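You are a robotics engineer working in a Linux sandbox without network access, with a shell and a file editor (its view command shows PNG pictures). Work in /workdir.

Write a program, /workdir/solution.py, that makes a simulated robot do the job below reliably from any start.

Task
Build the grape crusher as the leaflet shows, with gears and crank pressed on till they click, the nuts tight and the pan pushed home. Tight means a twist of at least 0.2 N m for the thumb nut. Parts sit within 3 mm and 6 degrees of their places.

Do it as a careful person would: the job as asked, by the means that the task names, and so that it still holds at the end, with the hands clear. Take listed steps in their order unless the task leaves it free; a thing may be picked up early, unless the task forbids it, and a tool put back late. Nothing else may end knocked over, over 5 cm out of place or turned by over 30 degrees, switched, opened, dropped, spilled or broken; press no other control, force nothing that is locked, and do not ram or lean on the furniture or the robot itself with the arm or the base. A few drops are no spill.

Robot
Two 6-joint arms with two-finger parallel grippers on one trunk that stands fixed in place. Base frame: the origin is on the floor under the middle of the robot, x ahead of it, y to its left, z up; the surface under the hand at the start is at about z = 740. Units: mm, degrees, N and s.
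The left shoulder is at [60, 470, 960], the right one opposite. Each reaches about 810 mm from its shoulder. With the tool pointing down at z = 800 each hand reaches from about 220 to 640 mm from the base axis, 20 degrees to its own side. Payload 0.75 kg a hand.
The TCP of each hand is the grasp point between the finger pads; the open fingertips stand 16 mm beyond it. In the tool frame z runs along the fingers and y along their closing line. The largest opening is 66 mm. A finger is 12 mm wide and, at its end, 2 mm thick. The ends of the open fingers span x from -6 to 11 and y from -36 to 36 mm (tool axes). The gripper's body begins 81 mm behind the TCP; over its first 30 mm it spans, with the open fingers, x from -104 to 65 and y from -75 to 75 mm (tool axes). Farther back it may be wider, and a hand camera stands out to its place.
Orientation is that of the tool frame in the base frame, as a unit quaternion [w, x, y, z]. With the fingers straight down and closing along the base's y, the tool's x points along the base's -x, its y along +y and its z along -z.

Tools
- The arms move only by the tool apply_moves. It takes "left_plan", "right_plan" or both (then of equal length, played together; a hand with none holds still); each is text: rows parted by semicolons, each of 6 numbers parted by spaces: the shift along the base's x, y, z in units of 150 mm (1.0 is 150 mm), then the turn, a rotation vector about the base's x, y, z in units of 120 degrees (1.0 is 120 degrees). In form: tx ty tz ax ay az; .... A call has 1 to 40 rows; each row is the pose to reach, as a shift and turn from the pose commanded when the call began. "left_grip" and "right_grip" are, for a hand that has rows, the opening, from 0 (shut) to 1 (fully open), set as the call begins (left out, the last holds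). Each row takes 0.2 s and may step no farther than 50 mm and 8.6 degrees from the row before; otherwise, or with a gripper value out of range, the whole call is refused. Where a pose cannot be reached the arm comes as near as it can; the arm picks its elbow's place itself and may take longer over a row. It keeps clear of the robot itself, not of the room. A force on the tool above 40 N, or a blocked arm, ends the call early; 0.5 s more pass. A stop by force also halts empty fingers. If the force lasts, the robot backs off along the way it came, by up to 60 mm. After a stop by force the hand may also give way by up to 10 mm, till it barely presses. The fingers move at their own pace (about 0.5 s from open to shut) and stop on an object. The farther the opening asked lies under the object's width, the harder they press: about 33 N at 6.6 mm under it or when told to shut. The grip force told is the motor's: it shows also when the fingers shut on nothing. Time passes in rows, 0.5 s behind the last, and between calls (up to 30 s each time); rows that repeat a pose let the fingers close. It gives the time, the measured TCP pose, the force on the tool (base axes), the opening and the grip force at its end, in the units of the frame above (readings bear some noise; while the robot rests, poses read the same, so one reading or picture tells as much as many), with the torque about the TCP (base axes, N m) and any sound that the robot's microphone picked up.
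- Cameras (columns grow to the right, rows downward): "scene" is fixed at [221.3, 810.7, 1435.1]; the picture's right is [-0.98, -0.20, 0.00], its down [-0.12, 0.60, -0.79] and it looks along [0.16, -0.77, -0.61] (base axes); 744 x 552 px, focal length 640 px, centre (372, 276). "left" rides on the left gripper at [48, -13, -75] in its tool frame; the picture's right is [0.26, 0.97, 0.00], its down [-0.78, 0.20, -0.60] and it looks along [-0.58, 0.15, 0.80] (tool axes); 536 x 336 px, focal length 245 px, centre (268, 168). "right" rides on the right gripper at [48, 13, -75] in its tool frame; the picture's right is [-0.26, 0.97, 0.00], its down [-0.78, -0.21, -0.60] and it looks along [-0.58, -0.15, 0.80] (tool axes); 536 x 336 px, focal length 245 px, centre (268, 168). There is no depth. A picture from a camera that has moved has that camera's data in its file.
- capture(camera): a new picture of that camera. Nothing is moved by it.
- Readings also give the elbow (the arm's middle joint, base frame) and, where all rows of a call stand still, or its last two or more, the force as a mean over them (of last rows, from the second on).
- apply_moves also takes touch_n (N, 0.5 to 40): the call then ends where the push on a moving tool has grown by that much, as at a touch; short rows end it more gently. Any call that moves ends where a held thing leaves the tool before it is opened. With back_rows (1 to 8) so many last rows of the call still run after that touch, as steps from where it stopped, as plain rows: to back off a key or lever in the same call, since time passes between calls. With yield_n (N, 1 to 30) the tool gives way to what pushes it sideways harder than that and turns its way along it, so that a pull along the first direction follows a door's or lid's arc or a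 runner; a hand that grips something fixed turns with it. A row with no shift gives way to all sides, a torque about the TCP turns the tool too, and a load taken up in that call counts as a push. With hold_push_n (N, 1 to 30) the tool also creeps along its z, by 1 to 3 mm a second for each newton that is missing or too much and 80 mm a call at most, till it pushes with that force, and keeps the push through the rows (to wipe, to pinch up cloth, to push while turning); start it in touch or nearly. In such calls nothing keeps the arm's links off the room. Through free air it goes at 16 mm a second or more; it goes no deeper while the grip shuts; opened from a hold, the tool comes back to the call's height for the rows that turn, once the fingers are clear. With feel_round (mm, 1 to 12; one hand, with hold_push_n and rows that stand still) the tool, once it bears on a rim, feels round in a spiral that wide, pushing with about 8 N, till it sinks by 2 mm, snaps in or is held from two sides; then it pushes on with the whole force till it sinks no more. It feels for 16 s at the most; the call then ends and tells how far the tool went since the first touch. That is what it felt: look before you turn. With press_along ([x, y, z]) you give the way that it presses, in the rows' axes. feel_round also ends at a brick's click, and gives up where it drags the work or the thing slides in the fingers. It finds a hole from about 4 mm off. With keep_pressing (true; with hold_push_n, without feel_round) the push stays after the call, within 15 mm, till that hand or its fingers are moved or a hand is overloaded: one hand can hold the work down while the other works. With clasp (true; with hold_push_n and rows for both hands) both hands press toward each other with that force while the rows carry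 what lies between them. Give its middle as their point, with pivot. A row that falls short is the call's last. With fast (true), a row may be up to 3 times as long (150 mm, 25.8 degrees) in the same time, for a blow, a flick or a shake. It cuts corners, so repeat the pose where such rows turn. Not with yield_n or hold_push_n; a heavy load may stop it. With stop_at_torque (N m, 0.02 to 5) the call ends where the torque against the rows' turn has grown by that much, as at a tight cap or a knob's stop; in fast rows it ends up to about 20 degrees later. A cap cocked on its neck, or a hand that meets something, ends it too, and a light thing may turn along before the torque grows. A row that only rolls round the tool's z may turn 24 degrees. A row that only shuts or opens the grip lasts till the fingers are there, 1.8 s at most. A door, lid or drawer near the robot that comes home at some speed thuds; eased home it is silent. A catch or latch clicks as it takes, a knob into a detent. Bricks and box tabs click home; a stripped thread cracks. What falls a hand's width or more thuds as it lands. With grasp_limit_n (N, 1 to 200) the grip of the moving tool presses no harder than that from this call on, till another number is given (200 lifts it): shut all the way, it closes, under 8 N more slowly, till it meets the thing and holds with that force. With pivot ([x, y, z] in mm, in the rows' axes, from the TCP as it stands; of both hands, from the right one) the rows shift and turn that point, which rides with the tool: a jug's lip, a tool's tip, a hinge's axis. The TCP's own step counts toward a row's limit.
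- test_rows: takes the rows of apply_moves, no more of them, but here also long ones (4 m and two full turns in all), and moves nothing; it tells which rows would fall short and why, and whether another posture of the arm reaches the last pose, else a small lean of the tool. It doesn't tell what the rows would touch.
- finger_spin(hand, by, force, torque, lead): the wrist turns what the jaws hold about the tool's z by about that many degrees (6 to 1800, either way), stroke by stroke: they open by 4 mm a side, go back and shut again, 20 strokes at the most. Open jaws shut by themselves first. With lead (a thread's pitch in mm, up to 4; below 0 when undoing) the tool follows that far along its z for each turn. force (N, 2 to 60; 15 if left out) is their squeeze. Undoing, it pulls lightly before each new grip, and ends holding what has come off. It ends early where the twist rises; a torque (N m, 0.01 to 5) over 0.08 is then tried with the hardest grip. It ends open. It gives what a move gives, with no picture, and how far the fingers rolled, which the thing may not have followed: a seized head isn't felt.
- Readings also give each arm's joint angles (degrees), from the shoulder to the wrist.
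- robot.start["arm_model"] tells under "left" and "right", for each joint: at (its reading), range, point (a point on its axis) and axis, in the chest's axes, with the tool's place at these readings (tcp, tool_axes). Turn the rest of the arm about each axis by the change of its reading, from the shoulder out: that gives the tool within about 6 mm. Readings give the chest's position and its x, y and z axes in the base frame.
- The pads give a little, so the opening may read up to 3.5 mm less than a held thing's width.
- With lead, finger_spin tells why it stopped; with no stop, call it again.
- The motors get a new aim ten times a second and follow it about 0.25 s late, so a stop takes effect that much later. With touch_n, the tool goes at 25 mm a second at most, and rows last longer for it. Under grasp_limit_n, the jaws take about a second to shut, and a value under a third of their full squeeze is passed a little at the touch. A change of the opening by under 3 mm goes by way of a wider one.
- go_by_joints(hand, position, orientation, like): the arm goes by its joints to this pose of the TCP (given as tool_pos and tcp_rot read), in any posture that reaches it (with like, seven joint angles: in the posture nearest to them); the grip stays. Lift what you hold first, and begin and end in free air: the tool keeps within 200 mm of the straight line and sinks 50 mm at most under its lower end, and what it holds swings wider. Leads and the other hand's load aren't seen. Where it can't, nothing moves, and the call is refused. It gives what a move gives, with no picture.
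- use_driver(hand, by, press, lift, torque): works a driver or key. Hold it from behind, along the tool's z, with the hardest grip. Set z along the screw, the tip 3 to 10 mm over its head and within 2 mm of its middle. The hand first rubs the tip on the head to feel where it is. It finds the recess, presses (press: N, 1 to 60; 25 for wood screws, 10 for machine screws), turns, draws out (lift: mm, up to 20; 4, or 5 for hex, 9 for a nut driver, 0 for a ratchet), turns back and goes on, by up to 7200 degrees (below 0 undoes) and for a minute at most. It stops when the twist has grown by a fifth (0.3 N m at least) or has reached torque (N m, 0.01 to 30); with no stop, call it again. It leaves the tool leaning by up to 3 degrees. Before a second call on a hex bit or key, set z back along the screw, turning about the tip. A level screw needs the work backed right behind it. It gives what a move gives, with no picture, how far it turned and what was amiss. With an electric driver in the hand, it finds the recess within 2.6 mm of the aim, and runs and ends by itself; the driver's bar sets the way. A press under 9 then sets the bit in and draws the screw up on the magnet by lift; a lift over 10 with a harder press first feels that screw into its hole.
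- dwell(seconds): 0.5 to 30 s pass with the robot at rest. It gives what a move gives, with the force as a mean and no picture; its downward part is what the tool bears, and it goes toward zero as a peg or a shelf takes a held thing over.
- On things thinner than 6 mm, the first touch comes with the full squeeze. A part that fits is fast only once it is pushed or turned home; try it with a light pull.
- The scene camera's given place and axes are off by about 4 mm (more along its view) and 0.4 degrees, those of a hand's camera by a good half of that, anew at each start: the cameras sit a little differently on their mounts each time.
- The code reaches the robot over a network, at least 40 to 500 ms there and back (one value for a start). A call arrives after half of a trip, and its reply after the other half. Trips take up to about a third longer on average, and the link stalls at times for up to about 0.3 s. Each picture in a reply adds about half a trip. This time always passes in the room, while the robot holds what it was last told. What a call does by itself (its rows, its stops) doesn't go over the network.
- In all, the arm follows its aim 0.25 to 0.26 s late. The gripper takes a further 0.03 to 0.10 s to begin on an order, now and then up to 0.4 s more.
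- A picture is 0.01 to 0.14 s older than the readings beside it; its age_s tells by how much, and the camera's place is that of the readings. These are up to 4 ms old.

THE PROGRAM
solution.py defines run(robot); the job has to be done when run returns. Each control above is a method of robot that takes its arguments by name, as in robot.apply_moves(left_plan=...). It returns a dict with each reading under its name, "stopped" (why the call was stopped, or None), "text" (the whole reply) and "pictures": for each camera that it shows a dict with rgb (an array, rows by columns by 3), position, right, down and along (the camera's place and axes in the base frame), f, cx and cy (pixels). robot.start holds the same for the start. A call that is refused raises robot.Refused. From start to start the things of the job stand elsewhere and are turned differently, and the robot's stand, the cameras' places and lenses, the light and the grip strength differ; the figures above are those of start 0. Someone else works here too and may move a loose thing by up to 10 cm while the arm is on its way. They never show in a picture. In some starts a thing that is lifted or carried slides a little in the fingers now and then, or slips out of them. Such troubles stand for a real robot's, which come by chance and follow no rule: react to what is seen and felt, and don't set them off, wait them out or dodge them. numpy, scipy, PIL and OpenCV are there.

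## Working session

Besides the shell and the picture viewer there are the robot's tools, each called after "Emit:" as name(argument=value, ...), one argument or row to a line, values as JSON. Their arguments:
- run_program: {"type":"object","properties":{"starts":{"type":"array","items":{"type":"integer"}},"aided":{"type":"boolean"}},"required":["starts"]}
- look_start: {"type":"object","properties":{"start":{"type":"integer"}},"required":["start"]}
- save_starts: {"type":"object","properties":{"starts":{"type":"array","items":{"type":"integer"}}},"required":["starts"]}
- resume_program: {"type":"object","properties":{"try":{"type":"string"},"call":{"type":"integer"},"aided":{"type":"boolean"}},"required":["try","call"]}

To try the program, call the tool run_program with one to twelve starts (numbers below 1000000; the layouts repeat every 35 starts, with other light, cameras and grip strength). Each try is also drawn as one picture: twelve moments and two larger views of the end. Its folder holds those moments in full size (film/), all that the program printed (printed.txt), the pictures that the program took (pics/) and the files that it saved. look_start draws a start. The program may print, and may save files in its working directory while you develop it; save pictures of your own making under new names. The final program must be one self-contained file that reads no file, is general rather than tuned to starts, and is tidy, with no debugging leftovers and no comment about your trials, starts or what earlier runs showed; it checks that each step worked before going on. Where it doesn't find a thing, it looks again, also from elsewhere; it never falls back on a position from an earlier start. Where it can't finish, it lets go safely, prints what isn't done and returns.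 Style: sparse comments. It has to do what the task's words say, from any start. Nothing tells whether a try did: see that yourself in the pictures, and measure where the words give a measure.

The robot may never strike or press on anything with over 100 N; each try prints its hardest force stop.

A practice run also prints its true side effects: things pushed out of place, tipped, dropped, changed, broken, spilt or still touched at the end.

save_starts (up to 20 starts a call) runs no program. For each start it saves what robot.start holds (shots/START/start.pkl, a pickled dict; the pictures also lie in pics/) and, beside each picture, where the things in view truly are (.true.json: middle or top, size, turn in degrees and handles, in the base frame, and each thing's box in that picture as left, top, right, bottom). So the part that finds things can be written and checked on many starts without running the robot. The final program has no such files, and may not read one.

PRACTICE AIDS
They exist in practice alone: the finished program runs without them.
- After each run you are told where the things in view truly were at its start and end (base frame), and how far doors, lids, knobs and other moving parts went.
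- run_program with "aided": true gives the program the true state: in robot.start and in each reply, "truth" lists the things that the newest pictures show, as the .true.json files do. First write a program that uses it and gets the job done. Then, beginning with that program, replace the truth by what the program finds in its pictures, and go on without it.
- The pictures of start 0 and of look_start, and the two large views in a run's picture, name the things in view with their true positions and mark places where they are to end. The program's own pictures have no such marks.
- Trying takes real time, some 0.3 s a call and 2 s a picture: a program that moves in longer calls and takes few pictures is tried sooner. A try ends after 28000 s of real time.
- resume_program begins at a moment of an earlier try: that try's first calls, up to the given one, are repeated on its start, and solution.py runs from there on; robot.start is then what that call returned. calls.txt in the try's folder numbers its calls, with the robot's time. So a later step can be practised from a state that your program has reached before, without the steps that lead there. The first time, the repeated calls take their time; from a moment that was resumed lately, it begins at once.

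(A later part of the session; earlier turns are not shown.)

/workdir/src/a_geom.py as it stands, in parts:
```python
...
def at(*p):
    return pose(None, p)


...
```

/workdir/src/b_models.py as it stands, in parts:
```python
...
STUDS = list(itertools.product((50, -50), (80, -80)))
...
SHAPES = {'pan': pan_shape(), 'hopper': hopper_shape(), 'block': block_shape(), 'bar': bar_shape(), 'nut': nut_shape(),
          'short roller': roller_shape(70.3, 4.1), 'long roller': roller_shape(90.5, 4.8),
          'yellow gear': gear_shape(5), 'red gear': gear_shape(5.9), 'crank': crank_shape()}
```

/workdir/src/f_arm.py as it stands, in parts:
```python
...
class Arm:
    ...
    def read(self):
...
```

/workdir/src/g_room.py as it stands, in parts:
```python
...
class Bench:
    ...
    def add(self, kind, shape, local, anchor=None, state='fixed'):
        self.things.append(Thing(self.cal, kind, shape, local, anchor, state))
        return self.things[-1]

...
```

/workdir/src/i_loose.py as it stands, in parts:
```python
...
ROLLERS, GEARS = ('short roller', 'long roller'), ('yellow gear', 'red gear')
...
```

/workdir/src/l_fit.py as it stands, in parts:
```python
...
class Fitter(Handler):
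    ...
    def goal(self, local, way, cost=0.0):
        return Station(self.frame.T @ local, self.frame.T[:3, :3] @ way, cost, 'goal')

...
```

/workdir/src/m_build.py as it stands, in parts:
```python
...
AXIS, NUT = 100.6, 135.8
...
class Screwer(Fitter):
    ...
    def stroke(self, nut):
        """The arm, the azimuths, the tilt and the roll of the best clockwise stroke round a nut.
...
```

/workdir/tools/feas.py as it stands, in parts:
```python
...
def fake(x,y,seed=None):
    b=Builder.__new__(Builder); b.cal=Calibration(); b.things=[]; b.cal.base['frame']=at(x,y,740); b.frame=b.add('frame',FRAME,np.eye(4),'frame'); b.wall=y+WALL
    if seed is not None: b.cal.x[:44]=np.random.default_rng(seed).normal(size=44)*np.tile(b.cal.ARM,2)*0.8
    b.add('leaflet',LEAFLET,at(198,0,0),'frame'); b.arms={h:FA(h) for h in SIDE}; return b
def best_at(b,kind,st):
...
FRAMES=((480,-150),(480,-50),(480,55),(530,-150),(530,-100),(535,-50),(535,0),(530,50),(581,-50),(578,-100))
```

```bash
cd /workdir && cat src/m_build.py src/t8.py src/x_dev.py
```

```text
# ---------------------------------------------------------------- screwing

AXIS, NUT = 100.6, 135.8
HOME_X = {'pan': -6, 'crank': -80.3, **dict.fromkeys(GEARS, -65.7)}


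def round_nut(centre, azimuth, tilt, roll):
    R = leaning(azimuth, tilt, roll)
    return pose(R, centre + 2.5 * Z + 4 * R[:, 2] - R @ TIP)


class Screwer(Fitter):
    """Turns a nut down its stud in strokes of the whole hand about the stud."""

    def stroke(self, nut):
        """The arm, the azimuths, the tilt and the roll of the best clockwise stroke round a nut.

        The nut has eight flats, and the fingers square it up to the nearest one as they shut."""
        centre, others, options = put(self.frame.T, [*nut.local[:2, 3], NUT]), self.around(nut), []
        azimuths = np.arange(360, -360, -7.5)
        for arm, tilt, roll in itertools.product(self.arms.values(), range(0, 69, 4), (0, 180)):
            T = np.array([round_nut(centre, a, tilt, roll) for a in azimuths[:48]])
            q, high = (self.cal.roughly(arm.h, at(0, 0, z) @ T) for z in (0, 10))
            cost = np.maximum(strain(q), strain(high)) + 2 * np.maximum(1 - (q[:, 4] - 10) / 30, 0) ** 2
            room = np.array([self.room(arm.h, U, 37, others, 6) if c < 4.5 else 0 for U, c in zip(T, cost)])
            q, cost, room = np.tile(q, (2, 1)), np.tile(cost + self.distaste(arm.h, T), 2), np.tile(room, 2)
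            for first, steps in itertools.product(range(48), (4, 5, 11, 17, 23, 29)):
                span = slice(first, first + steps + 1)
                swing = np.abs(np.diff(q[span], axis=0)).max()
                if room[span].min() > 1.5 and swing < 28:
                    price = (8 + steps) / (steps + 1 if steps > 4 else 3) + 0.25 * cost[span].max() + 0.06 * (6 - room[span].min()) + (swing / 30) ** 2
                    options.append((price, arm, azimuths[span], tilt, roll))
        for _, arm, turns, tilt, roll in sorted(options, key=lambda o: o[0]):
            T = round_nut(centre + 8 * Z, turns[len(turns) // 2], tilt, roll)
            if np.isfinite(strain(self.cal.roughly(arm.h, T @ at(0, 0, -STAND_OFF)))) and self.room(arm.h, T @ at(0, 0, -20), 37, others) > 1.5:
                return arm, turns, tilt, roll
        raise Trouble('no hand can turn a nut')

    def screw(self, nut):
        """Turns a nut till it takes a twist well over what is asked, or the fingers slide on it; a short stroke checks that."""
        arm, azimuths, tilt, roll = self.stroke(nut)
        say('    stroke', arm.h, azimuths[0], azimuths[-1], tilt, roll)
        middle, place, turned, signs = len(azimuths) // 2, nut.local[:3, 3].copy(), 0, 0

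        def tool(azimuth):
            return round_nut(put(F, place), azimuth, tilt, roll)

        def arc(*turns):
            return [arm.joints(tool(a)) for a in turns]

        def azimuth_now():
            return min(np.linspace(azimuths[0], azimuths[-1], 200), key=lambda a: -np.trace(leaning(a, tilt, roll).T @ arm.T[:3, :3]))

        F = self.frame.T
        self.travel(arm, tool(azimuths[middle]) @ at(0, 0, -STAND_OFF), 37)
        F, arm.inside, now = self.frame_in(self.snap(arm)), arm.T[:3, 3], azimuths[middle]
        arm.follow(arm.line(tool(now)))
        unseen, hard, idle = np.inf, False, 0
        while signs < (2 if place[2] < NUT + 2.5 else 5):
            if arm.follow(arc(now, *azimuths[azimuths > now][::-1]), first=[arm.q - arm.band(arm.q)[0]], grip=37):
                raise Trouble('the fingers met something beside a nut')
            if unseen > 350 or hard:
                view, idle, unseen = self.snap(arm, False), idle + 1, 0
                F, found = self.frame_in(view, [(nut.shape, nut.T)]), self.found_at(nut, [view], at(*place[:2], NUT - 2), Z, 12)
                place[2] = np.clip(place[2] - 1 if found is None else found[2, 3], NUT - 0.5, 146)
                if place[2] < nut.local[2, 3] - 1.2:
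                    nut.local, idle = at(*place), 0
                if idle > 9:
                    raise Trouble('a nut does not get tight')
            arm.settle(tool(azimuths[0]), TIP, 1.2 if hard else 2.3, Z, 2, 9)
            low = hard or place[2] < NUT + 2
            if low:
                arm.grip(0)
            stop = arm.follow(arc(*azimuths[1:6 if hard else None]), force=-Z * (7 if place[2] > NUT + 4 else 2), first=[arm.aim] * 2 * (not low),
                              grip=0, free=False, stop_at_torque=0.25 if low else 0.4)
            if not 15 < arm.width < 28:
                raise Trouble('the fingers did not close on a nut as they should')
            now = azimuth_now()
            say('    turn', int(turned), float(place[2]), 'w', arm.width, 'by', float(azimuths[0] - now), 'tip', put(inv(F) @ arm.T, TIP) - place, arm.force, arm.torque, (stop or '')[30:55], truth(self, 'nut', place), 't', float(self.link.last['time']))
            hard = bool(stop) or arm.torque[2] > 0.28 or arm.width < 21.5
            signs = signs + 1 if hard else max(signs - 0.5, 0)
            turned, unseen = turned + azimuths[0] - now + 7, unseen + azimuths[0] - now + 7
            if low or hard:
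                arm.relax(37)
        if abs(now - azimuths[middle]) > 12:
            arm.follow(arc(*np.linspace(now, azimuths[middle], 2 + int(abs(now - azimuths[middle]) / 7.5))))
        self.draw_back(arm)
        say('    screwed', float(turned))


# ---------------------------------------------------------------- the leaflet's steps

class Builder(Screwer):
    def built(self, *kinds):
        return [t for t in self.things if t.kind in kinds and t.state == 'built']

    def pick(self, kind, goals):
        """The part of a kind that is easiest to get to its goal; one that is held or already at the frame comes first."""
        things = [t for t in self.things if t.kind == kind and t.state != 'built']
        things = [t for t in things if t.state == 'held' or t.anchor == 'frame'] or things
        if not things:
            raise Trouble('a %s is not found' % kind)
        if len(things) > 1:
            things.sort(key=lambda t: min(self.plan(t, goals)[1], 12) + norm(t.T[:3, 3] - goals[0].T[:3, 3]) / 300 + 4 * t.failures)
        things[0].failures += 1
        return things[0]

    def clear_way(self, zone, *kept):
        """Moves the loose parts out of a box in front of the frame."""
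        zone = Shape([zone], 30), self.frame.T
        for thing in self.things:
            if thing.state != 'fixed' and (thing.state == 'held' or not thing.anchor) and thing not in kept and (thing.state == 'held' or apart(thing.shape, thing.T, *zone, 1) < 1):
                self.put_aside(thing, [zone])

    def press_home(self, thing, view, home, way, span, points):
        """Checks a part that has been let go, and pushes it on while it stands out."""
        for force in (4, 7, None):
            if self.in_place(thing, view, home, way, span):
                return
            out = (thing.local - home)[:3, 3] @ way
            if not force or out < 1.5 or angle(thing.local[:3, 0] * np.sign(thing.local[0, 0]), X) > 15:
                raise Trouble('a %s does not sit right' % thing.kind)
            view = self.snap(self.poke(points, -way, out + 2, force, thing))

    def lower(self, kind, home, goals, entry, engaged, points, turn=1.3, lead=0):
        """Lowers a part from the height at which it could first touch, lets it go once it is engaged, and sees that it is down."""
        thing, view = self.pick(kind, goals), None
        if thing.state == 'held' or thing.anchor != 'frame' or thing.failures % 3 == 0:
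            arm, local = self.offer(thing, goals)
            self.seat(arm, local, lead * Z, -Z, entry - local[2, 3], max(engaged - local[2, 3], 1.5), turn)
            view = self.leave_at(arm, min(home @ spins(kind), key=lambda T: norm(gap(T, local)[:3])))
        self.press_home(thing, view, home, Z, entry - home[2, 3], points)

    def put_pan(self):
        pan, home, handle = self.pick('pan', []), at(-6, 0, 31), [[-79.6, 0, 31]]
        if pan.anchor != 'frame' or pan.state == 'held' or pan.failures % 3 == 0:
            if pan.state != 'held':
                self.clear_way(box(-205, -56, -62, 62, 0, 80), pan)
            arm, local = self.offer(pan, [self.goal(pose(rot(Y, 2), [-60, 0, 33.5]), -54 * X)], 16 * Z - 6 * X)
            self.seat(arm, local, 50 * X, X, 46, 4)
            arm.shift(arm.T[:3, 3] - 3 * Z, free=False)
            pan.way = self.frame.T[:3, :3] @ (-54 * X)
            self.let_go(arm, self.frame.T @ at(-60, 0, 31), 'frame')
        view = self.snap(self.poke(handle, X, -6 - pan.local[0, 3], 4, pan))
        pan.local = home
        self.press_home(pan, view, home, -X, 56, handle)

    def put_block(self, x, y):
        home = at(x, y, 96)
        goals = [self.goal(at(x, y, z), (131 - z) * Z, cost) for z, cost in ((98, 0), (107, 3), (113, 6), (117.8, 10))]
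        self.lower('block', home, goals, 123.3, 118, [[x + dx, y + dy, 95] for dx in (-2, -5, -7.5) for dy in (0, 2.5, -2.5)], lead=-8)

    def put_roller(self, kind, y):
        goals = [self.goal(at(0, y, AXIS + d), (34 - d) * Z, d / 5) for d in (0, 3, 6, 9, 12)]
        self.lower(kind, at(0, y, AXIS), goals, 130, 105, [[0, y, AXIS + 19.6]])

    def put_bar(self, x):
        goals = [self.goal(pose(rot(Y, -r), [x, 0, 121]), 28 * Z, r / 2) for r in (0, 4, 8)]
        self.lower('bar', at(x, 0, 116.3), goals, 141.5, 130, [[x, y, 125.3] for y in (0, 15, -15)], 0.45)

    def put_hopper(self):
        self.lower('hopper', at(0, 0, 125.3), [self.goal(at(0, 0, 129), 21 * Z)], 142, 135, [[0, y, 127] for y in (65, -65)], 0.45)

    def press_on(self, kind, goals, lead, depth):
        """Slides a gear or the crank on its shaft, turning it to and fro where teeth meet, and presses till it clicks."""
        if self.built(kind):
            return
        thing = self.pick(kind, [])
        arm, local = self.offer(thing, goals, -8 * X)
        clicks, turn = self.link.clicks, 0
        try:
            F = self.seat(arm, shifted(local, (7 - depth) * X), lead * X, X, 7, 3)
            point, ahead = put(arm.hold, lead * X), F[:3, 0]
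            for turn in (0, 7, -7, 13, -13, 4, -4):
                T = F @ local @ pose(rot(X, turn)) @ inv(arm.hold)
                if turn:
                    arm.follow(arm.line(shifted(T, -ahead * (left + 2.5))), 10, free=False)
                left = arm.slide(T, point, ahead, 1.5)
                say('    slide', turn, float(left), arm.force, truth(self, thing.kind))
                if left < 5 or self.link.clicks > clicks:
                    break
            for force in (5, 8, 11):
                if self.link.clicks == clicks:
                    arm.push(force * (ahead - 0.25 * Z), point, ahead)
                    say('    push', force, gap(inv(F) @ arm.T @ arm.hold, local), arm.force, self.link.clicks - clicks)
        except Trouble:
            if self.link.clicks == clicks:
                raise
        arm.relax()
        self.cal.loosen('frame', 2, 1)
        if self.link.clicks == clicks:
            arm.worn = True
            raise Trouble('the %s does not click' % kind)
        local = local @ pose(rot(X, turn))
        found = self.found_at(thing, [self.leave_at(arm, local, 'built')], local, -X, depth)
        thing.local = local if found is None else pose(found[:3, :3], local[:3, 3])

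    def put_gear(self, kind, y):
        phases = [15 - math.degrees(math.atan2(t.local[2, 1], t.local[1, 1])) for t in self.built(*GEARS)] or range(0, 30, 6)
        depth = 10 if y > 0 else 30.2
        self.press_on(kind, [self.goal(pose(rot(X, a), [-65.7, y, AXIS]), -(depth + 7) * X) for a in phases], 5, depth)

    def put_nut(self, x, y):
        nut = next((t for t in self.things if t.kind == 'nut' and t.anchor and t.state != 'held' and norm(t.local[:2, 3] - [x, y]) < 9), None)
        if not nut:
            goals = [self.goal(at(x, y, 142.5), 16 * Z)]
            nut = self.pick('nut', goals)
            arm, local = self.offer(nut, goals)
            self.seat(arm, local, -8 * Z, -Z, 7.5, 2.5)
            self.leave_at(arm, at(x, y, 142))
        self.screw(nut)
        nut.state = 'built'

    def put_crank(self):
        goals = [self.goal(pose(rot(X, a), [-80.3, -21, AXIS]), -27 * X, (a / 60) ** 2) for a in range(-48, 49, 12)]
        self.press_on('crank', goals, 9, 19.4)

    def review(self):
        """Looks the crusher over, and pushes the pan home again if it has come forward."""
        views = []
        for _ in range(2):
            views.append(self.look_at(put(self.frame.T, [-60, 0, 70]), 260, None, views, [self.frame] + self.built(*SHAPES), 35))
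        self.refresh(*views)
        for thing in self.built('pan', 'crank', *GEARS):
            found = self.found_at(thing, views, thing.local, -X, 20)
            if found is not None and found[0, 3] < HOME_X[thing.kind] - 2.5:
                self.poke([[-79.6, 0, 31]] if thing.kind == 'pan' else put(at(HOME_X[thing.kind], *thing.local[1:3, 3]), ring(0, -7 * X, 9, 6)),
                          X, HOME_X[thing.kind] - found[0, 3] + 2, 6, thing)
                if thing.kind != 'pan' or found[0, 3] < HOME_X['pan'] - 6:
                    raise Trouble('the %s stands out' % thing.kind)

    def steps(self):
        steps = [('finding the parts', self.take_stock), ('pan', self.put_pan)]
        steps += [('block %d' % n, partial(self.put_block, *p)) for n, p in enumerate(itertools.product((50, -50), (21, -21)), 1)]
        steps += [(kind, partial(self.put_roller, kind, y)) for kind, y in zip(ROLLERS, (21, -21))]
        steps += [('bar %d' % n, partial(self.put_bar, x)) for n, x in enumerate((50, -50), 1)]
        steps += [(kind, partial(self.put_gear, kind, y)) for kind, y in zip(GEARS, (21, -21))]
        steps += [('hopper', self.put_hopper)] + [('nut %d' % n, partial(self.put_nut, *p)) for n, p in enumerate(STUDS, 1)]
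        return steps + [('crank', self.put_crank), ('last check', self.review)]

    def attempt(self, step, tries=10):
        """Tries a step till it works, putting things right in between; returns why it did not work, if so."""
        for n in range(tries):
            try:
                if n:
                    self.regain()
                step()
                return None
            except Exception as trouble:
                why = str(trouble) or repr(trouble)
                report(self, trouble)
        return why

    def withdraw(self):
        """Sets down what the hands still hold, and parks them."""
        for arm in self.arms.values():
            if arm.held:
                self.put_aside(arm.held)
        for arm in self.arms.values():
            self.park(arm)


def run(robot):
    builder = Builder(robot)
    steps = builder.steps()
    for n, (_, step) in enumerate(steps):
        why = builder.attempt(step)
        if why:
            print('Not done: %s (%s).' % (', '.join(name for name, _ in steps[n:]), why))
            break
    else:
        print('The crusher is built.')
    why = builder.attempt(builder.withdraw, 3)
    if why:
        print('The hands are not parked (%s).' % why)

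class TimeUp(BaseException): pass
def report(b, e):
    import traceback
    if isinstance(e, Trouble): say('TROUBLE', b.now, e)
    else: say('CRASH', b.now, traceback.format_exc())
    if b.link.last['time'] > b.limit: raise TimeUp
def run(robot):
    import resource
    b = Builder(robot)
    steps = [(n.replace('finding the parts', 'stock').replace(' roller', '').replace(' gear', '').replace(' ', ''), s) for n, s in b.steps()]
    names, first = [n for n, _ in steps], 0
    b.limit = globals().get('LIMIT', 1e9)
    if 'STATE' in globals() and robot.start['time'] > 1:
        import base64; restore(b, pickle.loads(base64.b64decode(STATE))); first = names.index(AFTER) + 1; b.limit = globals().get('LIMIT2', 1e9)
    only = 'nut%d' % (1 + int(abs(robot.start['left_tool_pos'][0]) * 10) % 4)
    try:
        for name, step in steps[first:]:
            if name in globals().get('SKIP', ()) or globals().get('ONE_NUT') and name.startswith('nut') and name != only: continue
            b.now = name
            if b.attempt(step, globals().get('TRIES', 8)): say('GAVE UP', name); break
            checkpoint(b, name)
            if name == globals().get('UNTIL') or b.link.last['time'] > b.limit: return
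        b.now = 'withdraw'; b.attempt(b.withdraw, 3)
    except TimeUp: say('TIME UP')
    finally: say('RSS', resource.getrusage(resource.RUSAGE_SELF).ru_maxrss // 1024, 'cpu', float(_time.process_time()))

import pickle, time as _time
_LOG = open('log.txt', 'w')
def say(*a):
    _LOG.write(' '.join(np.array2string(np.asarray(x), precision=2, suppress_small=True) if isinstance(x, np.ndarray) else '%.2f' % x if isinstance(x, float) else str(x) for x in a) + '\n'); _LOG.flush()
_N = [0]
TRUTH = {}
_snap, _call = Bench.view_of, Link.call
def _view_of(self, arm, picture):
    v = _snap(self, arm, picture); v.n = _N[0]; _N[0] += 1
    pickle.dump(dict(pic={k: picture[k] for k in ('position', 'right', 'down', 'along', 'f', 'cx', 'cy')}, rgb=cv2.imencode('.png', v.rgb[..., ::-1])[1], hand=arm.h, q=arm.q, width=arm.width, x=self.cal.x.copy(), base=dict(self.cal.base),
        things=[(t.kind, t.state, t.T) for t in self.things], hold=(arm.held.kind, arm.hold) if arm.held else None, time=self.link.last['time'], truth=self.link.truth), open('v%03d.pkl' % v.n, 'wb'))
    say('  view', v.n, arm.h, 't', float(self.link.last['time']), 'call', self.link.n)
    return v
Bench.view_of = _view_of
Link.n, Link.truth = 0, None
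def _linkcall(self, name, **k):
    r = _call(self, name, **k); self.n += 1
    if 'truth' in r: self.truth = r['truth']
    if r.get('stopped'): say('  STOP', name, r['stopped'][:150])
    for line in r['text'].split('\n'):
        if 'out of reach' in line or line.startswith('heard'): say('  TEXT', self.n, line[:250])
    return r
Link.call = _linkcall
_add = Calibration.add
def _caladd(self, view, name, fit):
    T = self.expect(view, name)[0]; _add(self, view, name, fit)
    say('    cal', name, 'sup', float(fit.support), 'size', int(fit.size), 'strain', float(fit.strain), gap(fit.T, T))
Calibration.add = _caladd

def _trace(cls, name, show=None):
    f = getattr(cls, name)
    def g(self, *a, **k):
        t0 = _time.time()
        try: r = f(self, *a, **k)
        except Trouble as e:
            say('  !', name, e); raise
        if show: say(' ', name, *show(self, r, *a), '(%.1fs cpu-wall)' % (_time.time() - t0) if _time.time() - t0 > 3 and name == 'best_plan' else '')
        return r
    setattr(cls, name, g)
def _leg(g): return '%s:%s/w%d/l%d' % (g.station.role, g.arm.h[0], g.width, angle(g.T[:3, 2], -Z)) + '/tw%d' % norm(g.station.twist) * bool(g.station.twist.any())
_trace(Planner, 'best_plan', lambda s, r, t, *a: (t.kind, t.state, t.T[:3, 3], float(r[1]), [(_leg(a), _leg(b)) for a, b in r[0] or []]))
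_trace(Seeker, 'inspect', lambda s, r, k, T, *a: (k, T[:3, 3], '->', *((r.kind, r.T[:3, 3], r.T[2, :3], float(r.merit), float(r.support), 'clue', float(r.clue)) if r else ())))
_trace(Handler, 'close_on', lambda s, r, arm, t, P, G, w: (t.kind, 'width', arm.width, 'of', w, 'miss', gap(arm.T, P @ G)[3:]))

_see = Handler.see_hold
def _see_hold(self, arm, view, *a):
    H = arm.hold
    fit = _see(self, arm, view, *a)
    if not fit: say('  ! see_hold fails, width', arm.width); return fit
    say('    hold', arm.held.kind, 'sup', float(fit.support), 'size', int(fit.size), 'change', gap(arm.hold, H), 'width', arm.width) if fit.support < 0.55 or np.abs(gap(arm.hold, H)).max() > 2 else 0; return fit
Handler.see_hold = _see_hold
_fin = Fitter.frame_in
def _frame_in(self, view, *a):
    F = _fin(self, view, *a); say('    frame', gap(F, self.frame.T)) if np.abs(gap(F, self.frame.T)).max() > 1.5 or np.abs(gap(F, self.frame.T)).max() < 1e-6 else 0; return F
Fitter.frame_in = _frame_in
for _n in ('set_down', 'regain', 'hand_over'): _trace(Handler, _n, lambda s, r, *a: ('done t', float(s.link.last['time'])))
def checkpoint(b, name):
    say('== checkpoint', name, 'call', b.link.n, 't', float(b.link.last['time']))
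    st = dict(prior=b.cal.prior, cal=(b.cal.x, b.cal.cov, b.cal.seen, b.cal.base), wood=b.wood, wall=b.wall, n=b.link.n,
              things=[{k: v for k, v in t.__dict__.items() if k not in ('cal', 'shape')} for t in b.things],
              arms={h: {k: (b.things.index(v) if k == 'held' and v else v) for k, v in a.__dict__.items() if k not in ('cal', 'link', 'dice')} for h, a in b.arms.items()})
    pickle.dump(st, open('ck_%s.pkl' % name, 'wb'))
    pickle.dump(st['cal'], open('cal.pkl', 'wb'))
def restore(b, st):
    b.cal.x, b.cal.cov, b.cal.seen, b.cal.base = st['cal']; b.wood, b.wall, b.views = st['wood'], st['wall'], []
    b.cal.prior = st.get('prior', b.cal.prior)
    for d in st['things']:
        t = b.add(d['kind'], {**SHAPES, **FIXTURES, 'leaflet': LEAFLET}[d['kind']], d['local']); t.__dict__.update(d)
    b.frame = [t for t in b.things if t.kind == 'frame'][0]
    for h, d in st['arms'].items():
        b.arms[h].__dict__.update(d)
        b.arms[h].inside = b.arms[h].bound = None
        if d['held'] is not None: b.arms[h].held = b.things[d['held']]
        b.arms[h].read()
    b.link.n, b.stocked = st['n'], True
    b.models = {h: type('V', (View,), {})(dict(rgb=np.zeros((336, 536, 3), np.uint8), f=245., cx=268., cy=168., position=np.zeros(3), right=X, down=Y, along=Z)) for h in SIDE}
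#--
_MOVES = open('moves.pkl', 'wb')
_send = Arm.send
def _armsend(self, aims, grip=None, free=True, **k):
    q0, a0, band = self.q.copy(), self.aim.copy(), self.band(self.q)
    r = _send(self, aims, grip, free, **k)
    pickle.dump(dict(h=self.h, q0=q0, a0=a0, q=self.q, aim=self.aim, aims=aims, F=self.force, M=self.torque, free=free, k=k, stop=r, held=self.held and self.held.kind, band=band, n=self.link.n, width=self.width), _MOVES); _MOVES.flush()
    return r
Arm.send = _armsend
def truth(*a):
    try: return _truth(*a)
    except Exception: return 'T?'
def _truth(b, name, place=None):
    held = [a.T[:3, 3] for a in b.arms.values() if a.held]
    near = put(b.frame.T, place) if place is not None else held[0] if held else b.frame.T[:3, 3]
    T = [t for t in b.link.truth or [] if name.split()[-1] in t['name'] and 'board' not in t['name'] and norm(np.array(t['centre']) - near) < 70]
    fr = [t for t in b.link.truth or [] if 'frame' in t['name']]
    if fr: TRUTH['frame'] = np.array(fr[0]['centre']) + [13, 0, -71]
    t = min(T, key=lambda t: norm(np.array(t['centre']) - near), default=None)
    return 'T%s y%d t%d' % (np.round(t['centre'] - TRUTH.get('frame', b.frame.T[:3, 3])).astype(int).tolist(), t['yaw'], t.get('tilt')) if t else ''
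def resumed(robot):
    import base64
    b = Builder(robot); restore(b, pickle.loads(base64.b64decode(STATE))); return b
```

```bash
cd /workdir && nproc && free -g | head -2 && cat tools/feas.py tools/off.py /tmp/d23.py /tmp/d25.py /tmp/d7.py; cat tools/sm.sh tools/lg.sh tools/st.sh
```

```text
2
               total        used        free      shared  buff/cache   available
Mem:               3           0           3           0           0           3
exec(open('/workdir/tools/dev2.py').read())
def say(*a): pass
class FA:
    def __init__(s,h): s.h=h; s.held=None; s.q=PARKED
def fake(x,y,seed=None):
    b=Builder.__new__(Builder); b.cal=Calibration(); b.things=[]; b.cal.base['frame']=at(x,y,740); b.frame=b.add('frame',FRAME,np.eye(4),'frame'); b.wall=y+WALL
    if seed is not None: b.cal.x[:44]=np.random.default_rng(seed).normal(size=44)*np.tile(b.cal.ARM,2)*0.8
    b.add('leaflet',LEAFLET,at(198,0,0),'frame'); b.arms={h:FA(h) for h in SIDE}; return b
def best_at(b,kind,st):
    th=Thing(b.cal,kind,SHAPES[kind],st[0].T); out={}
    gs=[g for g in grasps_of(kind) if usable(kind,*g[:2])]; G=np.array([g[0] for g in gs]); S=spins(kind); others=b.around()
    for h in SIDE:
        T=np.array([s.tools(G,S) for s in st]); c=np.array([b.reach_costs(h,t,s.way)+s.cost/2+b.blindness(h,at(*s.way)@t) for t,s in zip(T,st)])+np.array([g[2] for g in gs])[:,None]/2
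        for i in np.argsort(c.ravel())[:300]:
            k=np.unravel_index(i,c.shape); key=h,int(gs[k[1]][1])
            if not c[k]<out.get(key,(np.inf,))[0]: continue
            e=c[k]+b.crowding(th,Grasp(b.arms[h],T[k],gs[k[1]][1],st[k[0]],T[k]@inv(G[k[1]])),others,0.7)
            if e<out.get(key,(np.inf,))[0]: out[key]=(e,angle(T[k][:3,2],-Z),k[0],k[1])
    return ' '.join('%s%d:%.1f/l%d/s%d'%(h[0].upper(),w,*v[:3]) for (h,w),v in sorted(out.items(),key=lambda i:i[1][0])[:2]) or 'NONE'
FRAMES=((480,-150),(480,-50),(480,55),(530,-150),(530,-100),(535,-50),(535,0),(530,50),(581,-50),(578,-100))
exec(open('/workdir/tools/dev2.py').read())
def say(*a): print(*a)
def leg(g): return '%s:%s/w%d/lean%d' % (g.station.role, g.arm.h[0], g.width, angle(g.T[:3, 2], -Z))
_x=open('/workdir/src/x_dev.py').read(); exec(_x[_x.index('def restore'):].split('\n#--')[0])
class Still(Exception): pass
def offline(f):
    st=pickle.load(open(f,'rb')); start={}
    for h,d in st['arms'].items():
        T=fk(h,d['q']); x,y,z,w=Rotation.from_matrix(T[:3,:3]).as_quat()
        start.update({h+'_tcp_rot':[w,x,y,z],h+'_tool_pos':T[:3,3],h+'_joint angles':np.insert(d['q'],2,0),h+'_force':[0,0,0],h+'_wrist_torque':[0,0,0],h+'_gripper_width':d['width']})
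    R=type('R',(),dict(start=start))(); b=Builder(R); restore(b,st)
    for a in b.arms.values():
        def follow(path,*x,a=a,**k): a.q=np.array(path[-1]); print('  follow',a.h,len(path),a.T[:3,3])
        a.follow=follow; a.set_posture=lambda q:None
    return b
exec(open('/workdir/tools/feas.py').read())
for x,y in FRAMES:
  for seed in (None,1,2):
    b=fake(x,y,seed); b.add('pan',SHAPES['pan'],at(-6,0,31),'frame','built'); r=[]
    for a,c in itertools.product((50,-50),(21,-21)):
        home=at(a,c,96); r.append(best_at(b,'block',[b.goal(shifted(home,2*Z),32*Z),b.goal(at(a,c,118.8),12*Z,10)])); b.add('block',SHAPES['block'],home,'frame','built')
    print(x,y,seed,' | '.join(r))
exec(open('/workdir/tools/feas.py').read())
def built(b,nuts=()):
    b.add('pan',SHAPES['pan'],at(-6,0,31),'frame','built')
    for x in (50,-50): b.add('bar',SHAPES['bar'],at(x,0,116.3),'frame','built')
    for k,y in zip(GEARS,(21,-21)): b.add(k,SHAPES[k],at(-65.7,y,AXIS),'frame','built')
    b.add('hopper',SHAPES['hopper'],at(0,0,125.3),'frame','built')
def table(b,x,y):
    centre,others=put(b.frame.T,[x,y,NUT]),b.around()
    az=np.arange(-180,180,6)
    print('      ',''.join('%-10d'%a for a in az[::10]))
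    for h in SIDE:
      for roll in (0,180):
        for tilt in range(0,81,8):
            T=np.array([round_nut(centre,a,tilt,roll) for a in az]); q,high=(b.cal.roughly(h,at(0,0,z)@T) for z in (0,10)); c=np.maximum(strain(q),strain(high))
            s=''.join(' ' if not np.isfinite(k) else (lambda r:'x' if r<0 else str(int(r)))(b.room(h,U,38,others,9)) for U,k in zip(T,c))
            if s.strip(' x'): print(h[0],'%3d%3d'%(roll,tilt),s)
for f in ((536,-148),(581,-49)):
    b=fake(*f); built(b); print(f); table(b,50,80)
exec(open('/workdir/tools/off.py').read())
b=offline('/workdir/runs/034_start9/ck_yellow.pkl')
red=[t for t in b.things if t.kind=='red gear'][0]
yel=[t for t in b.things if t.kind=='yellow gear'][0]
ph=15 - math.degrees(math.atan2(yel.local[2, 1], yel.local[1, 1]))
goals=[b.goal(pose(rot(X, ph), [-65.7, -21, AXIS]), -(37.2) * X)]
def show(t,goals):
    t0=time.time(); legs,p=b.best_plan(t,goals); print(t.kind,t.T[:3,3],round(p,2),[(leg(a),leg(c)) for a,c in legs or []],'%.1fs'%(time.time()-t0))
show(red,goals)
for p in ([400,-100,0],[480,-330,0],[600,-200,0],[380,100,0]):
    red.put_at(b.laid(red.shape,onto(-X,Z),np.array(p))); red.way=25*Z; show(red,goals)
cr=[t for t in b.things if t.kind=='crank'][0]
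goals = [b.goal(pose(rot(X, a), [-80.3, -21, AXIS]), -27 * X, (a / 60) ** 2) for a in range(-48, 49, 12)]
show(cr,goals)
for up,_ in SIDES_UP['crank']:
  for a in (0,120,240):
    cr.put_at(b.laid(cr.shape,rot(Z,a)@onto(up,Z),np.array([380,-100,0]))); cr.way=25*Z; show(cr,goals)
b=offline('/workdir/runs/034_start12/ck_stock.pkl')
r=pickle.load(open(sorted(glob.glob('/workdir/runs/034_start12/v*.pkl'))[-1],'rb'))
arm=b.arms['right']; arm.q=r['q']; arm.width=r['width']; b.arms['left'].q=PARKED.copy(); t0=time.time(); b.park(arm); print(time.time()-t0)
#!/bin/bash
# sm.sh NNN : one line of steps per start, then its troubles
for d in /workdir/runs/$1_start*; do echo -n "${d##*_}: "; grep -h "== checkpoint" $d/log.txt | awk '{printf "%s@%d ", $3, $7}'; echo; grep -h "TROUBLE\|GAVE\|CRASH\|TIME UP" $d/log.txt | cut -c1-${W:-110} | uniq -c | sed 's/^ */    /'; done
#!/bin/bash
# lg.sh dir [from-checkpoint]
sed -n "/== checkpoint ${2:-stock}/,\$p" /workdir/runs/$1/log.txt | grep -v "^  view\|    cal " | cut -c1-${W:-230}
#!/bin/bash
# st.sh test dir ck [extra python lines] : build a resume solution
cd /workdir
python - "$2" "$3" > /tmp/state.py <<'P'
import sys,base64,pickle
raw=open('/workdir/runs/%s/ck_%s.pkl'%(sys.argv[1],sys.argv[2]),'rb').read()
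print('\nSTATE = %r\nAFTER = %r'%(base64.b64encode(raw),sys.argv[2]))
print('resume at call',pickle.loads(raw)['n'],file=sys.stderr)
P
cat src/[a-n]_*.py src/x_dev.py src/$1.py /tmp/state.py > solution.py; echo "$4" >> solution.py; python -c "import ast;ast.parse(open('solution.py').read())"
```

```bash
cd /workdir && cat tools/dev2.py && sed -i "s/b.wall=y+WALL/b.wall=y+WALL; b.shunned=[]/" tools/feas.py && cat > /tmp/d23.py <<'E'
exec(open('/workdir/tools/feas.py').read())
for x,y in FRAMES:
  for seed in (None,1):
    b=fake(x,y,seed); b.add('pan',SHAPES['pan'],at(-6,0,31),'frame','built'); r=[]
    for a,c in itertools.product((50,-50),(21,-21)):
        home=at(a,c,96); r.append(best_at(b,'block',[b.goal(at(a, c, z), (131 - z) * Z, cost) for z, cost in ((98, 0), (107, 3), (113, 6), (117.8, 10))])); b.add('block',SHAPES['block'],home,'frame','built')
    print(x,y,seed,' | '.join(r))
E
cat > /tmp/d26.py <<'E'
exec(open('/workdir/tools/feas.py').read())
def built(b,nuts=()):
    b.add('pan',SHAPES['pan'],at(-6,0,31),'frame','built')
    for x in (50,-50): b.add('bar',SHAPES['bar'],at(x,0,116.3),'frame','built')
    for k,y in zip(GEARS,(21,-21)): b.add(k,SHAPES[k],at(-65.7,y,AXIS),'frame','built')
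    b.add('hopper',SHAPES['hopper'],at(0,0,125.3),'frame','built')
for f in FRAMES:
  for seed in (None,1):
    b=fake(*f,seed); built(b); r=[]; t0=time.time()
    for p in STUDS:
        n=b.add('nut',SHAPES['nut'],at(*p,142),'frame','loose')
        try: arm,turns,tilt,roll=b.stroke(n); r.append('%s %d..%d(%d) t%d r%d'%(arm.h[0],turns[0],turns[-1],turns[0]-turns[-1],tilt,roll))
        except Trouble: r.append('NONE')
    print(f,seed,' | '.join(r),'%.1fs'%(time.time()-t0))
E
(time python /tmp/d23.py) > /tmp/d23.txt 2>&1 & (time python /tmp/d26.py) > /tmp/d26.txt 2>&1; wait; cat /tmp/d23.txt /tmp/d26.txt
```

```text
import pickle,sys,os,glob,time
sys.path.insert(0,'/workdir/tools')
for _f in sorted(glob.glob('/workdir/src/[a-n]_*.py')): exec(compile(open(_f).read(),_f,'exec'))
from PIL import Image, ImageDraw
from scipy.optimize import least_squares
np.set_printoptions(precision=2,suppress=True,linewidth=170)
def qmat(q): return Rotation.from_quat([q[1],q[2],q[3],q[0]]).as_matrix()
def load(f):
    r=pickle.load(open(f,'rb')); v=View(r); v.rec=r; v.name=f.split('/')[-1][:-4]; v.T0=v.T.copy()
    if r['cam']!='scene':
        h=r['cam']; v.hand=h; v.width=r['read'][h+'_gripper_width']; v.q=np.delete(r['read'][h+'_joint angles'],2)
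        v.read=pose(qmat(r['read'][h+'_tcp_rot']),r['read'][h+'_tool_pos'])
    return v
_s=open('/workdir/tools/dev.py').read()
exec(_s[_s.index('def overlay'):_s.index('def quickmask')]); exec(_s[_s.index('def multifit'):])
def crop_at(v,items,P,half,s):
    u,w=np.rint(v.project(P)).astype(int); return overlay(v,items,s,(u-half,w-half,u+half,w+half),v.w==536)
def shapefit(build,P0,views,T,sched,fixed=(),step=2,pw=.3,doubt=None,slack=(.15,.4),others=(),verbose=True):
    "build(p)->(solids,marks); one pose, per-view slack"
    ks=[k for k in P0 if k not in fixed]; p=dict(P0); T0=T.copy(); K=len(ks); off=np.zeros((len(views),6))
    L=np.linalg.inv(spread(5,5) if doubt is None else doubt); S=np.linalg.inv(spread(*slack))
    for sg in sched:
        so,mk=build(p); sh=Shape(so,step,mk)
        def pts(x):
            q=dict(p); q.update(zip(ks,x)); so,mk=build(q); V=np.vstack(list(so)+[m for m,_ in mk]); return V[sh.a]*(1-sh.t)+V[sh.b]*sh.t
        x0=np.array([p[k] for k in ks],float); dP=np.array([(pts(x0+.01*e)-sh.P)/.01 for e in np.eye(K)]).reshape(K,len(sh.P),3)
        N=K+6+6*len(views); H=np.zeros((N,N)); g=np.zeros(N); rs=[]
        for j,v in enumerate(views):
            U=moved(T,off[j]); s=Sight(v,sh,U,others); b=slice(K+6+6*j,K+12+6*j); H[b,b]+=S; g[b]-=S@off[j]
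            if len(s.i)<5: rs.append(0); continue
            Q,uv,n,size=s.lines(U); e,tr=nearest_edge(*find_edges(v,uv,n,max(3,round(2.5*sg))),sg)
            a=(np.c_[n,-(n*Q[:,:2]).sum(1)/Q[:,2]]*v.f/Q[:,2:])@v.T[:3,:3].T
            Jp=np.hstack([np.cross(sh.P[s.i]@U[:3,:3].T,a)*math.pi/180,a]); Jk=np.einsum('kni,ni->nk',dP[:,s.i],a@U[:3,:3])
            J=np.hstack([Jk,Jp,Jp]); w=tr*np.minimum(size,14)*np.where(s.outline,1,.6)/(8*sg**2); ix=np.r_[np.arange(K+6),K+6+6*j+np.arange(6)]
            H[np.ix_(ix,ix)]+=J.T@(J*w[:,None]); g[ix]+=J.T@(w*e); rs.append(tr@size/size.sum())
        H[:K,:K]+=np.eye(K)*pw**2*(1 if sg<3.5 else 10); H[K:K+6,K:K+6]+=L; g[K:K+6]+=L@gap(T0,T)
        dx=np.linalg.solve(H,g)
        for k,d_ in zip(ks,dx): p[k]+=d_
        T=moved(T,dx[K:K+6]); off+=dx[K+6:].reshape(-1,6)
    if verbose: print({k:round(float(v),1) for k,v in p.items()},np.array(rs),gap(T,T0))
    so,mk=build(p); return p,Shape(so,step,mk),[moved(T,d) for d in off],T
def getter(p): return lambda s:[p[k] for k in s.split()]
SCH=(6,5,4,4,3,3,2,2,1.5,1.5,1,1,.8,.8,.7,.7,.7)

def loadv(f, cal=None):
    "a view saved by x_dev; cal = the calibration to place it with (else the one at the time)"
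    r=pickle.load(open(f,'rb')); pic=dict(r['pic'],rgb=cv2.imdecode(r['rgb'],1)[...,::-1]); v=View(pic); v.rec=r; v.name=f.split('/')[-1][:-4]
    v.hand,v.q,v.width=r['hand'],r['q'],r['width']
    if cal is None:
        cal=Calibration(); cal.x=r['x']; cal.base=r['base']
    v.cal=cal; v.T=cal.camera(v.hand,v.q); v.set_fingers(cal.tool(v.hand,v.q),v.width); return v
def loadcal(d):
    c=Calibration(); c.x,c.cov,c.seen,c.base=pickle.load(open(d+'/cal.pkl','rb')); return c
def bench(d,cls=None,calfile=True,k=-1):
    "an offline bench with the views of a run"
    b=(cls or Finder).__new__(cls or Finder); fs=sorted(glob.glob(d+'/v*.pkl'))
    b.cal=loadcal(d); b.things=[]; b.wood={}; b.wall=b.cal.fixture("frame")[1,3]+WALL; b.all=[loadv(f,b.cal) for f in fs]; return b
480 -150 None R18:0.6/l5/s0 R27:7.8/l23/s3 | R18:0.5/l0/s0 R27:7.8/l23/s3 | R18:0.5/l0/s0 L18:1.7/l48/s0 | R18:0.5/l0/s0
480 -150 1 R18:0.6/l5/s0 R27:7.8/l23/s3 | R18:0.5/l0/s0 | R18:0.5/l0/s0 L18:1.6/l48/s0 | R18:0.5/l0/s0
480 -50 None R18:0.8/l36/s0 L18:1.9/l48/s0 | R18:0.7/l23/s0 R27:7.8/l23/s3 | R18:0.6/l5/s0 L18:0.7/l23/s0 | R18:0.5/l0/s0 L18:0.8/l29/s0
480 -50 1 R18:0.7/l29/s0 L18:1.8/l48/s0 | R18:0.7/l23/s0 R27:7.8/l23/s3 | R18:0.6/l5/s0 L18:0.7/l23/s0 | R18:0.5/l0/s0 L18:0.8/l29/s0
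480 55 None L18:0.7/l23/s0 L27:7.8/l23/s3 | L18:0.8/l36/s0 R18:2.1/l48/s0 | L18:0.5/l0/s0 R18:0.8/l29/s0 | L18:0.6/l5/s0 R18:0.7/l23/s0
480 55 1 L18:0.7/l23/s0 L27:7.8/l23/s3 | L18:0.8/l36/s0 R18:1.8/l48/s0 | L18:0.5/l0/s0 R18:0.7/l29/s0 | L18:0.6/l5/s0 R18:0.7/l23/s0
530 -150 None R18:0.7/l29/s0 R27:7.8/l23/s3 | R18:0.7/l23/s0 R27:7.8/l23/s3 | R18:0.5/l0/s0 L18:5.8/l59/s2 | R18:0.5/l0/s0
530 -150 1 R18:0.7/l29/s0 R27:7.8/l23/s3 | R18:0.7/l23/s0 R27:7.8/l23/s3 | R18:0.5/l0/s0 L18:5.6/l59/s2 | R18:0.5/l0/s0
530 -100 None R18:1.4/l36/s0 R27:8.2/l29/s3 | R18:0.8/l29/s0 R27:7.8/l23/s3 | R18:0.6/l5/s0 L18:1.5/l42/s0 | R18:0.5/l0/s0
530 -100 1 R18:1.1/l36/s0 R27:8.1/l29/s3 | R18:0.7/l29/s0 R27:7.8/l23/s3 | R18:0.6/l5/s0 L18:1.4/l42/s0 | R18:0.5/l0/s0
535 -50 None R18:7.8/l48/s2 R27:9.1/l48/s3 | R18:1.5/l42/s0 R27:8.4/l36/s3 | R18:0.7/l23/s0 L18:0.8/l36/s0 | R18:0.6/l5/s0 L18:2.6/l42/s1
535 -50 1 R18:6.9/l48/s2 R27:9.0/l48/s3 | R18:1.1/l42/s0 R27:8.3/l29/s3 | R18:0.7/l23/s0 L18:0.8/l36/s0 | R18:0.6/l5/s0 L18:2.6/l42/s1
535 0 None L18:4.5/l54/s1 L27:9.3/l54/s3 | R18:4.5/l54/s1 R27:9.3/l54/s3 | L18:0.7/l23/s0 R18:0.7/l29/s0 | R18:0.7/l23/s0 L18:0.8/l29/s0
535 0 1 L18:4.4/l54/s1 L27:9.3/l54/s3 | R18:3.7/l54/s1 R27:9.1/l48/s3 | L18:0.7/l23/s0 R18:0.7/l29/s0 | R18:0.7/l23/s0 L18:0.8/l29/s0
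530 50 None L18:1.1/l42/s0 L27:8.4/l29/s3 | L18:6.7/l48/s2 L27:9.0/l48/s3 | L18:0.6/l5/s0 R18:2.4/l36/s0 | L18:0.7/l17/s0 R18:0.8/l29/s0
530 50 1 L18:1.1/l42/s0 L27:8.3/l29/s3 | L18:6.6/l48/s2 L27:9.0/l48/s3 | L18:0.6/l5/s0 R18:1.8/l36/s0 | L18:0.7/l17/s0 R18:0.7/l29/s0
581 -50 None R27:10.8/l59/s3 | R27:9.1/l48/s3 | R18:0.8/l36/s0 L18:2.0/l48/s0 | R18:0.7/l23/s0 R27:7.8/l23/s3
581 -50 1 R27:10.3/l59/s3 | R27:9.0/l48/s3 | R18:0.7/l29/s0 L18:1.9/l48/s0 | R18:0.7/l23/s0 R27:7.8/l23/s3
578 -100 None R27:9.0/l48/s3 | R18:4.8/l54/s1 R27:8.4/l36/s3 | R18:0.7/l23/s0 L18:6.4/l59/s2 | R18:0.6/l5/s0 R27:7.8/l23/s3
578 -100 1 R27:8.8/l42/s3 | R18:3.9/l54/s1 R27:8.4/l29/s3 | R18:0.7/l23/s0 L18:6.2/l59/s2 | R18:0.6/l5/s0 R27:7.8/l23/s3

real	0m23.099s
user	0m22.729s
sys	0m0.056s
(480, -150) None r 90..52(37) t24 r0 | r 142..60(82) t8 r180 | r 322..240(82) t4 r180 | r 120..37(82) t8 r0 5.0s
(480, -150) 1 r 90..52(37) t20 r0 | r 142..60(82) t8 r180 | r 322..240(82) t4 r180 | r 120..37(82) t8 r0 5.0s
(480, -50) None l 345..262(82) t36 r0 | r 112..30(82) t24 r0 | l 322..240(82) t12 r0 | r 142..15(127) t20 r0 4.9s
(480, -50) 1 l 345..262(82) t36 r0 | r 112..30(82) t24 r0 | l 322..240(82) t12 r0 | r 142..15(127) t20 r0 5.2s
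(480, 55) None l 330..247(82) t24 r0 | r 97..15(82) t36 r0 | l 345..217(127) t20 r0 | r 120..37(82) t12 r0 4.9s
(480, 55) 1 l 330..247(82) t24 r0 | r 97..15(82) t36 r0 | l 345..217(127) t20 r0 | r 120..37(82) t12 r0 4.9s
(530, -150) None l 330..292(37) t56 r0 | r 330..247(82) t0 r0 | r 142..60(82) t4 r0 | r 120..37(82) t8 r0 4.4s
(530, -150) 1 l 330..292(37) t56 r0 | r 330..247(82) t0 r0 | r 142..60(82) t4 r0 | r 120..37(82) t8 r0 4.6s
(530, -100) None l 337..300(37) t44 r0 | r 97..15(82) t28 r0 | l 352..270(82) t32 r0 | r 142..15(127) t20 r0 3.8s
(530, -100) 1 l 337..300(37) t44 r0 | r 105..22(82) t28 r0 | l 352..270(82) t32 r0 | r 142..15(127) t20 r0 4.0s
(535, -50) None l 337..300(37) t36 r0 | r 97..15(82) t36 r0 | l 345..262(82) t24 r0 | r 142..15(127) t16 r0 3.8s
(535, -50) 1 l 337..300(37) t36 r0 | r 97..15(82) t36 r0 | l 345..262(82) t24 r0 | r 142..15(127) t20 r0 3.8s
(535, 0) None l 330..292(37) t32 r0 | r 67..30(37) t32 r0 | l 322..240(82) t12 r0 | r 120..37(82) t12 r0 3.7s
(535, 0) 1 l 330..292(37) t32 r0 | r 67..30(37) t28 r0 | l 322..240(82) t12 r0 | r 120..37(82) t12 r0 3.8s
(530, 50) None l 345..262(82) t32 r0 | r 60..22(37) t36 r0 | l 345..217(127) t20 r0 | r 97..15(82) t24 r0 3.8s
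(530, 50) 1 l 345..262(82) t32 r0 | r 60..22(37) t36 r0 | l 345..217(127) t20 r0 | r 105..22(82) t20 r0 3.8s
(581, -50) None l 337..300(37) t48 r0 | r 60..22(37) t32 r0 | l 352..270(82) t32 r0 | r 105..22(82) t20 r0 2.8s
(581, -50) 1 l 337..300(37) t44 r0 | r 60..22(37) t32 r0 | l 352..270(82) t32 r0 | r 112..30(82) t16 r0 2.8s
(578, -100) None l 330..292(37) t56 r0 | r 67..30(37) t28 r0 | l 352..270(82) t40 r0 | r 120..37(82) t12 r0 3.0s
(578, -100) 1 l 330..292(37) t56 r0 | r 67..30(37) t28 r0 | l 352..270(82) t40 r0 | r 120..37(82) t12 r0 3.1s

real	1m22.076s
user	1m21.626s
sys	0m0.052s
```

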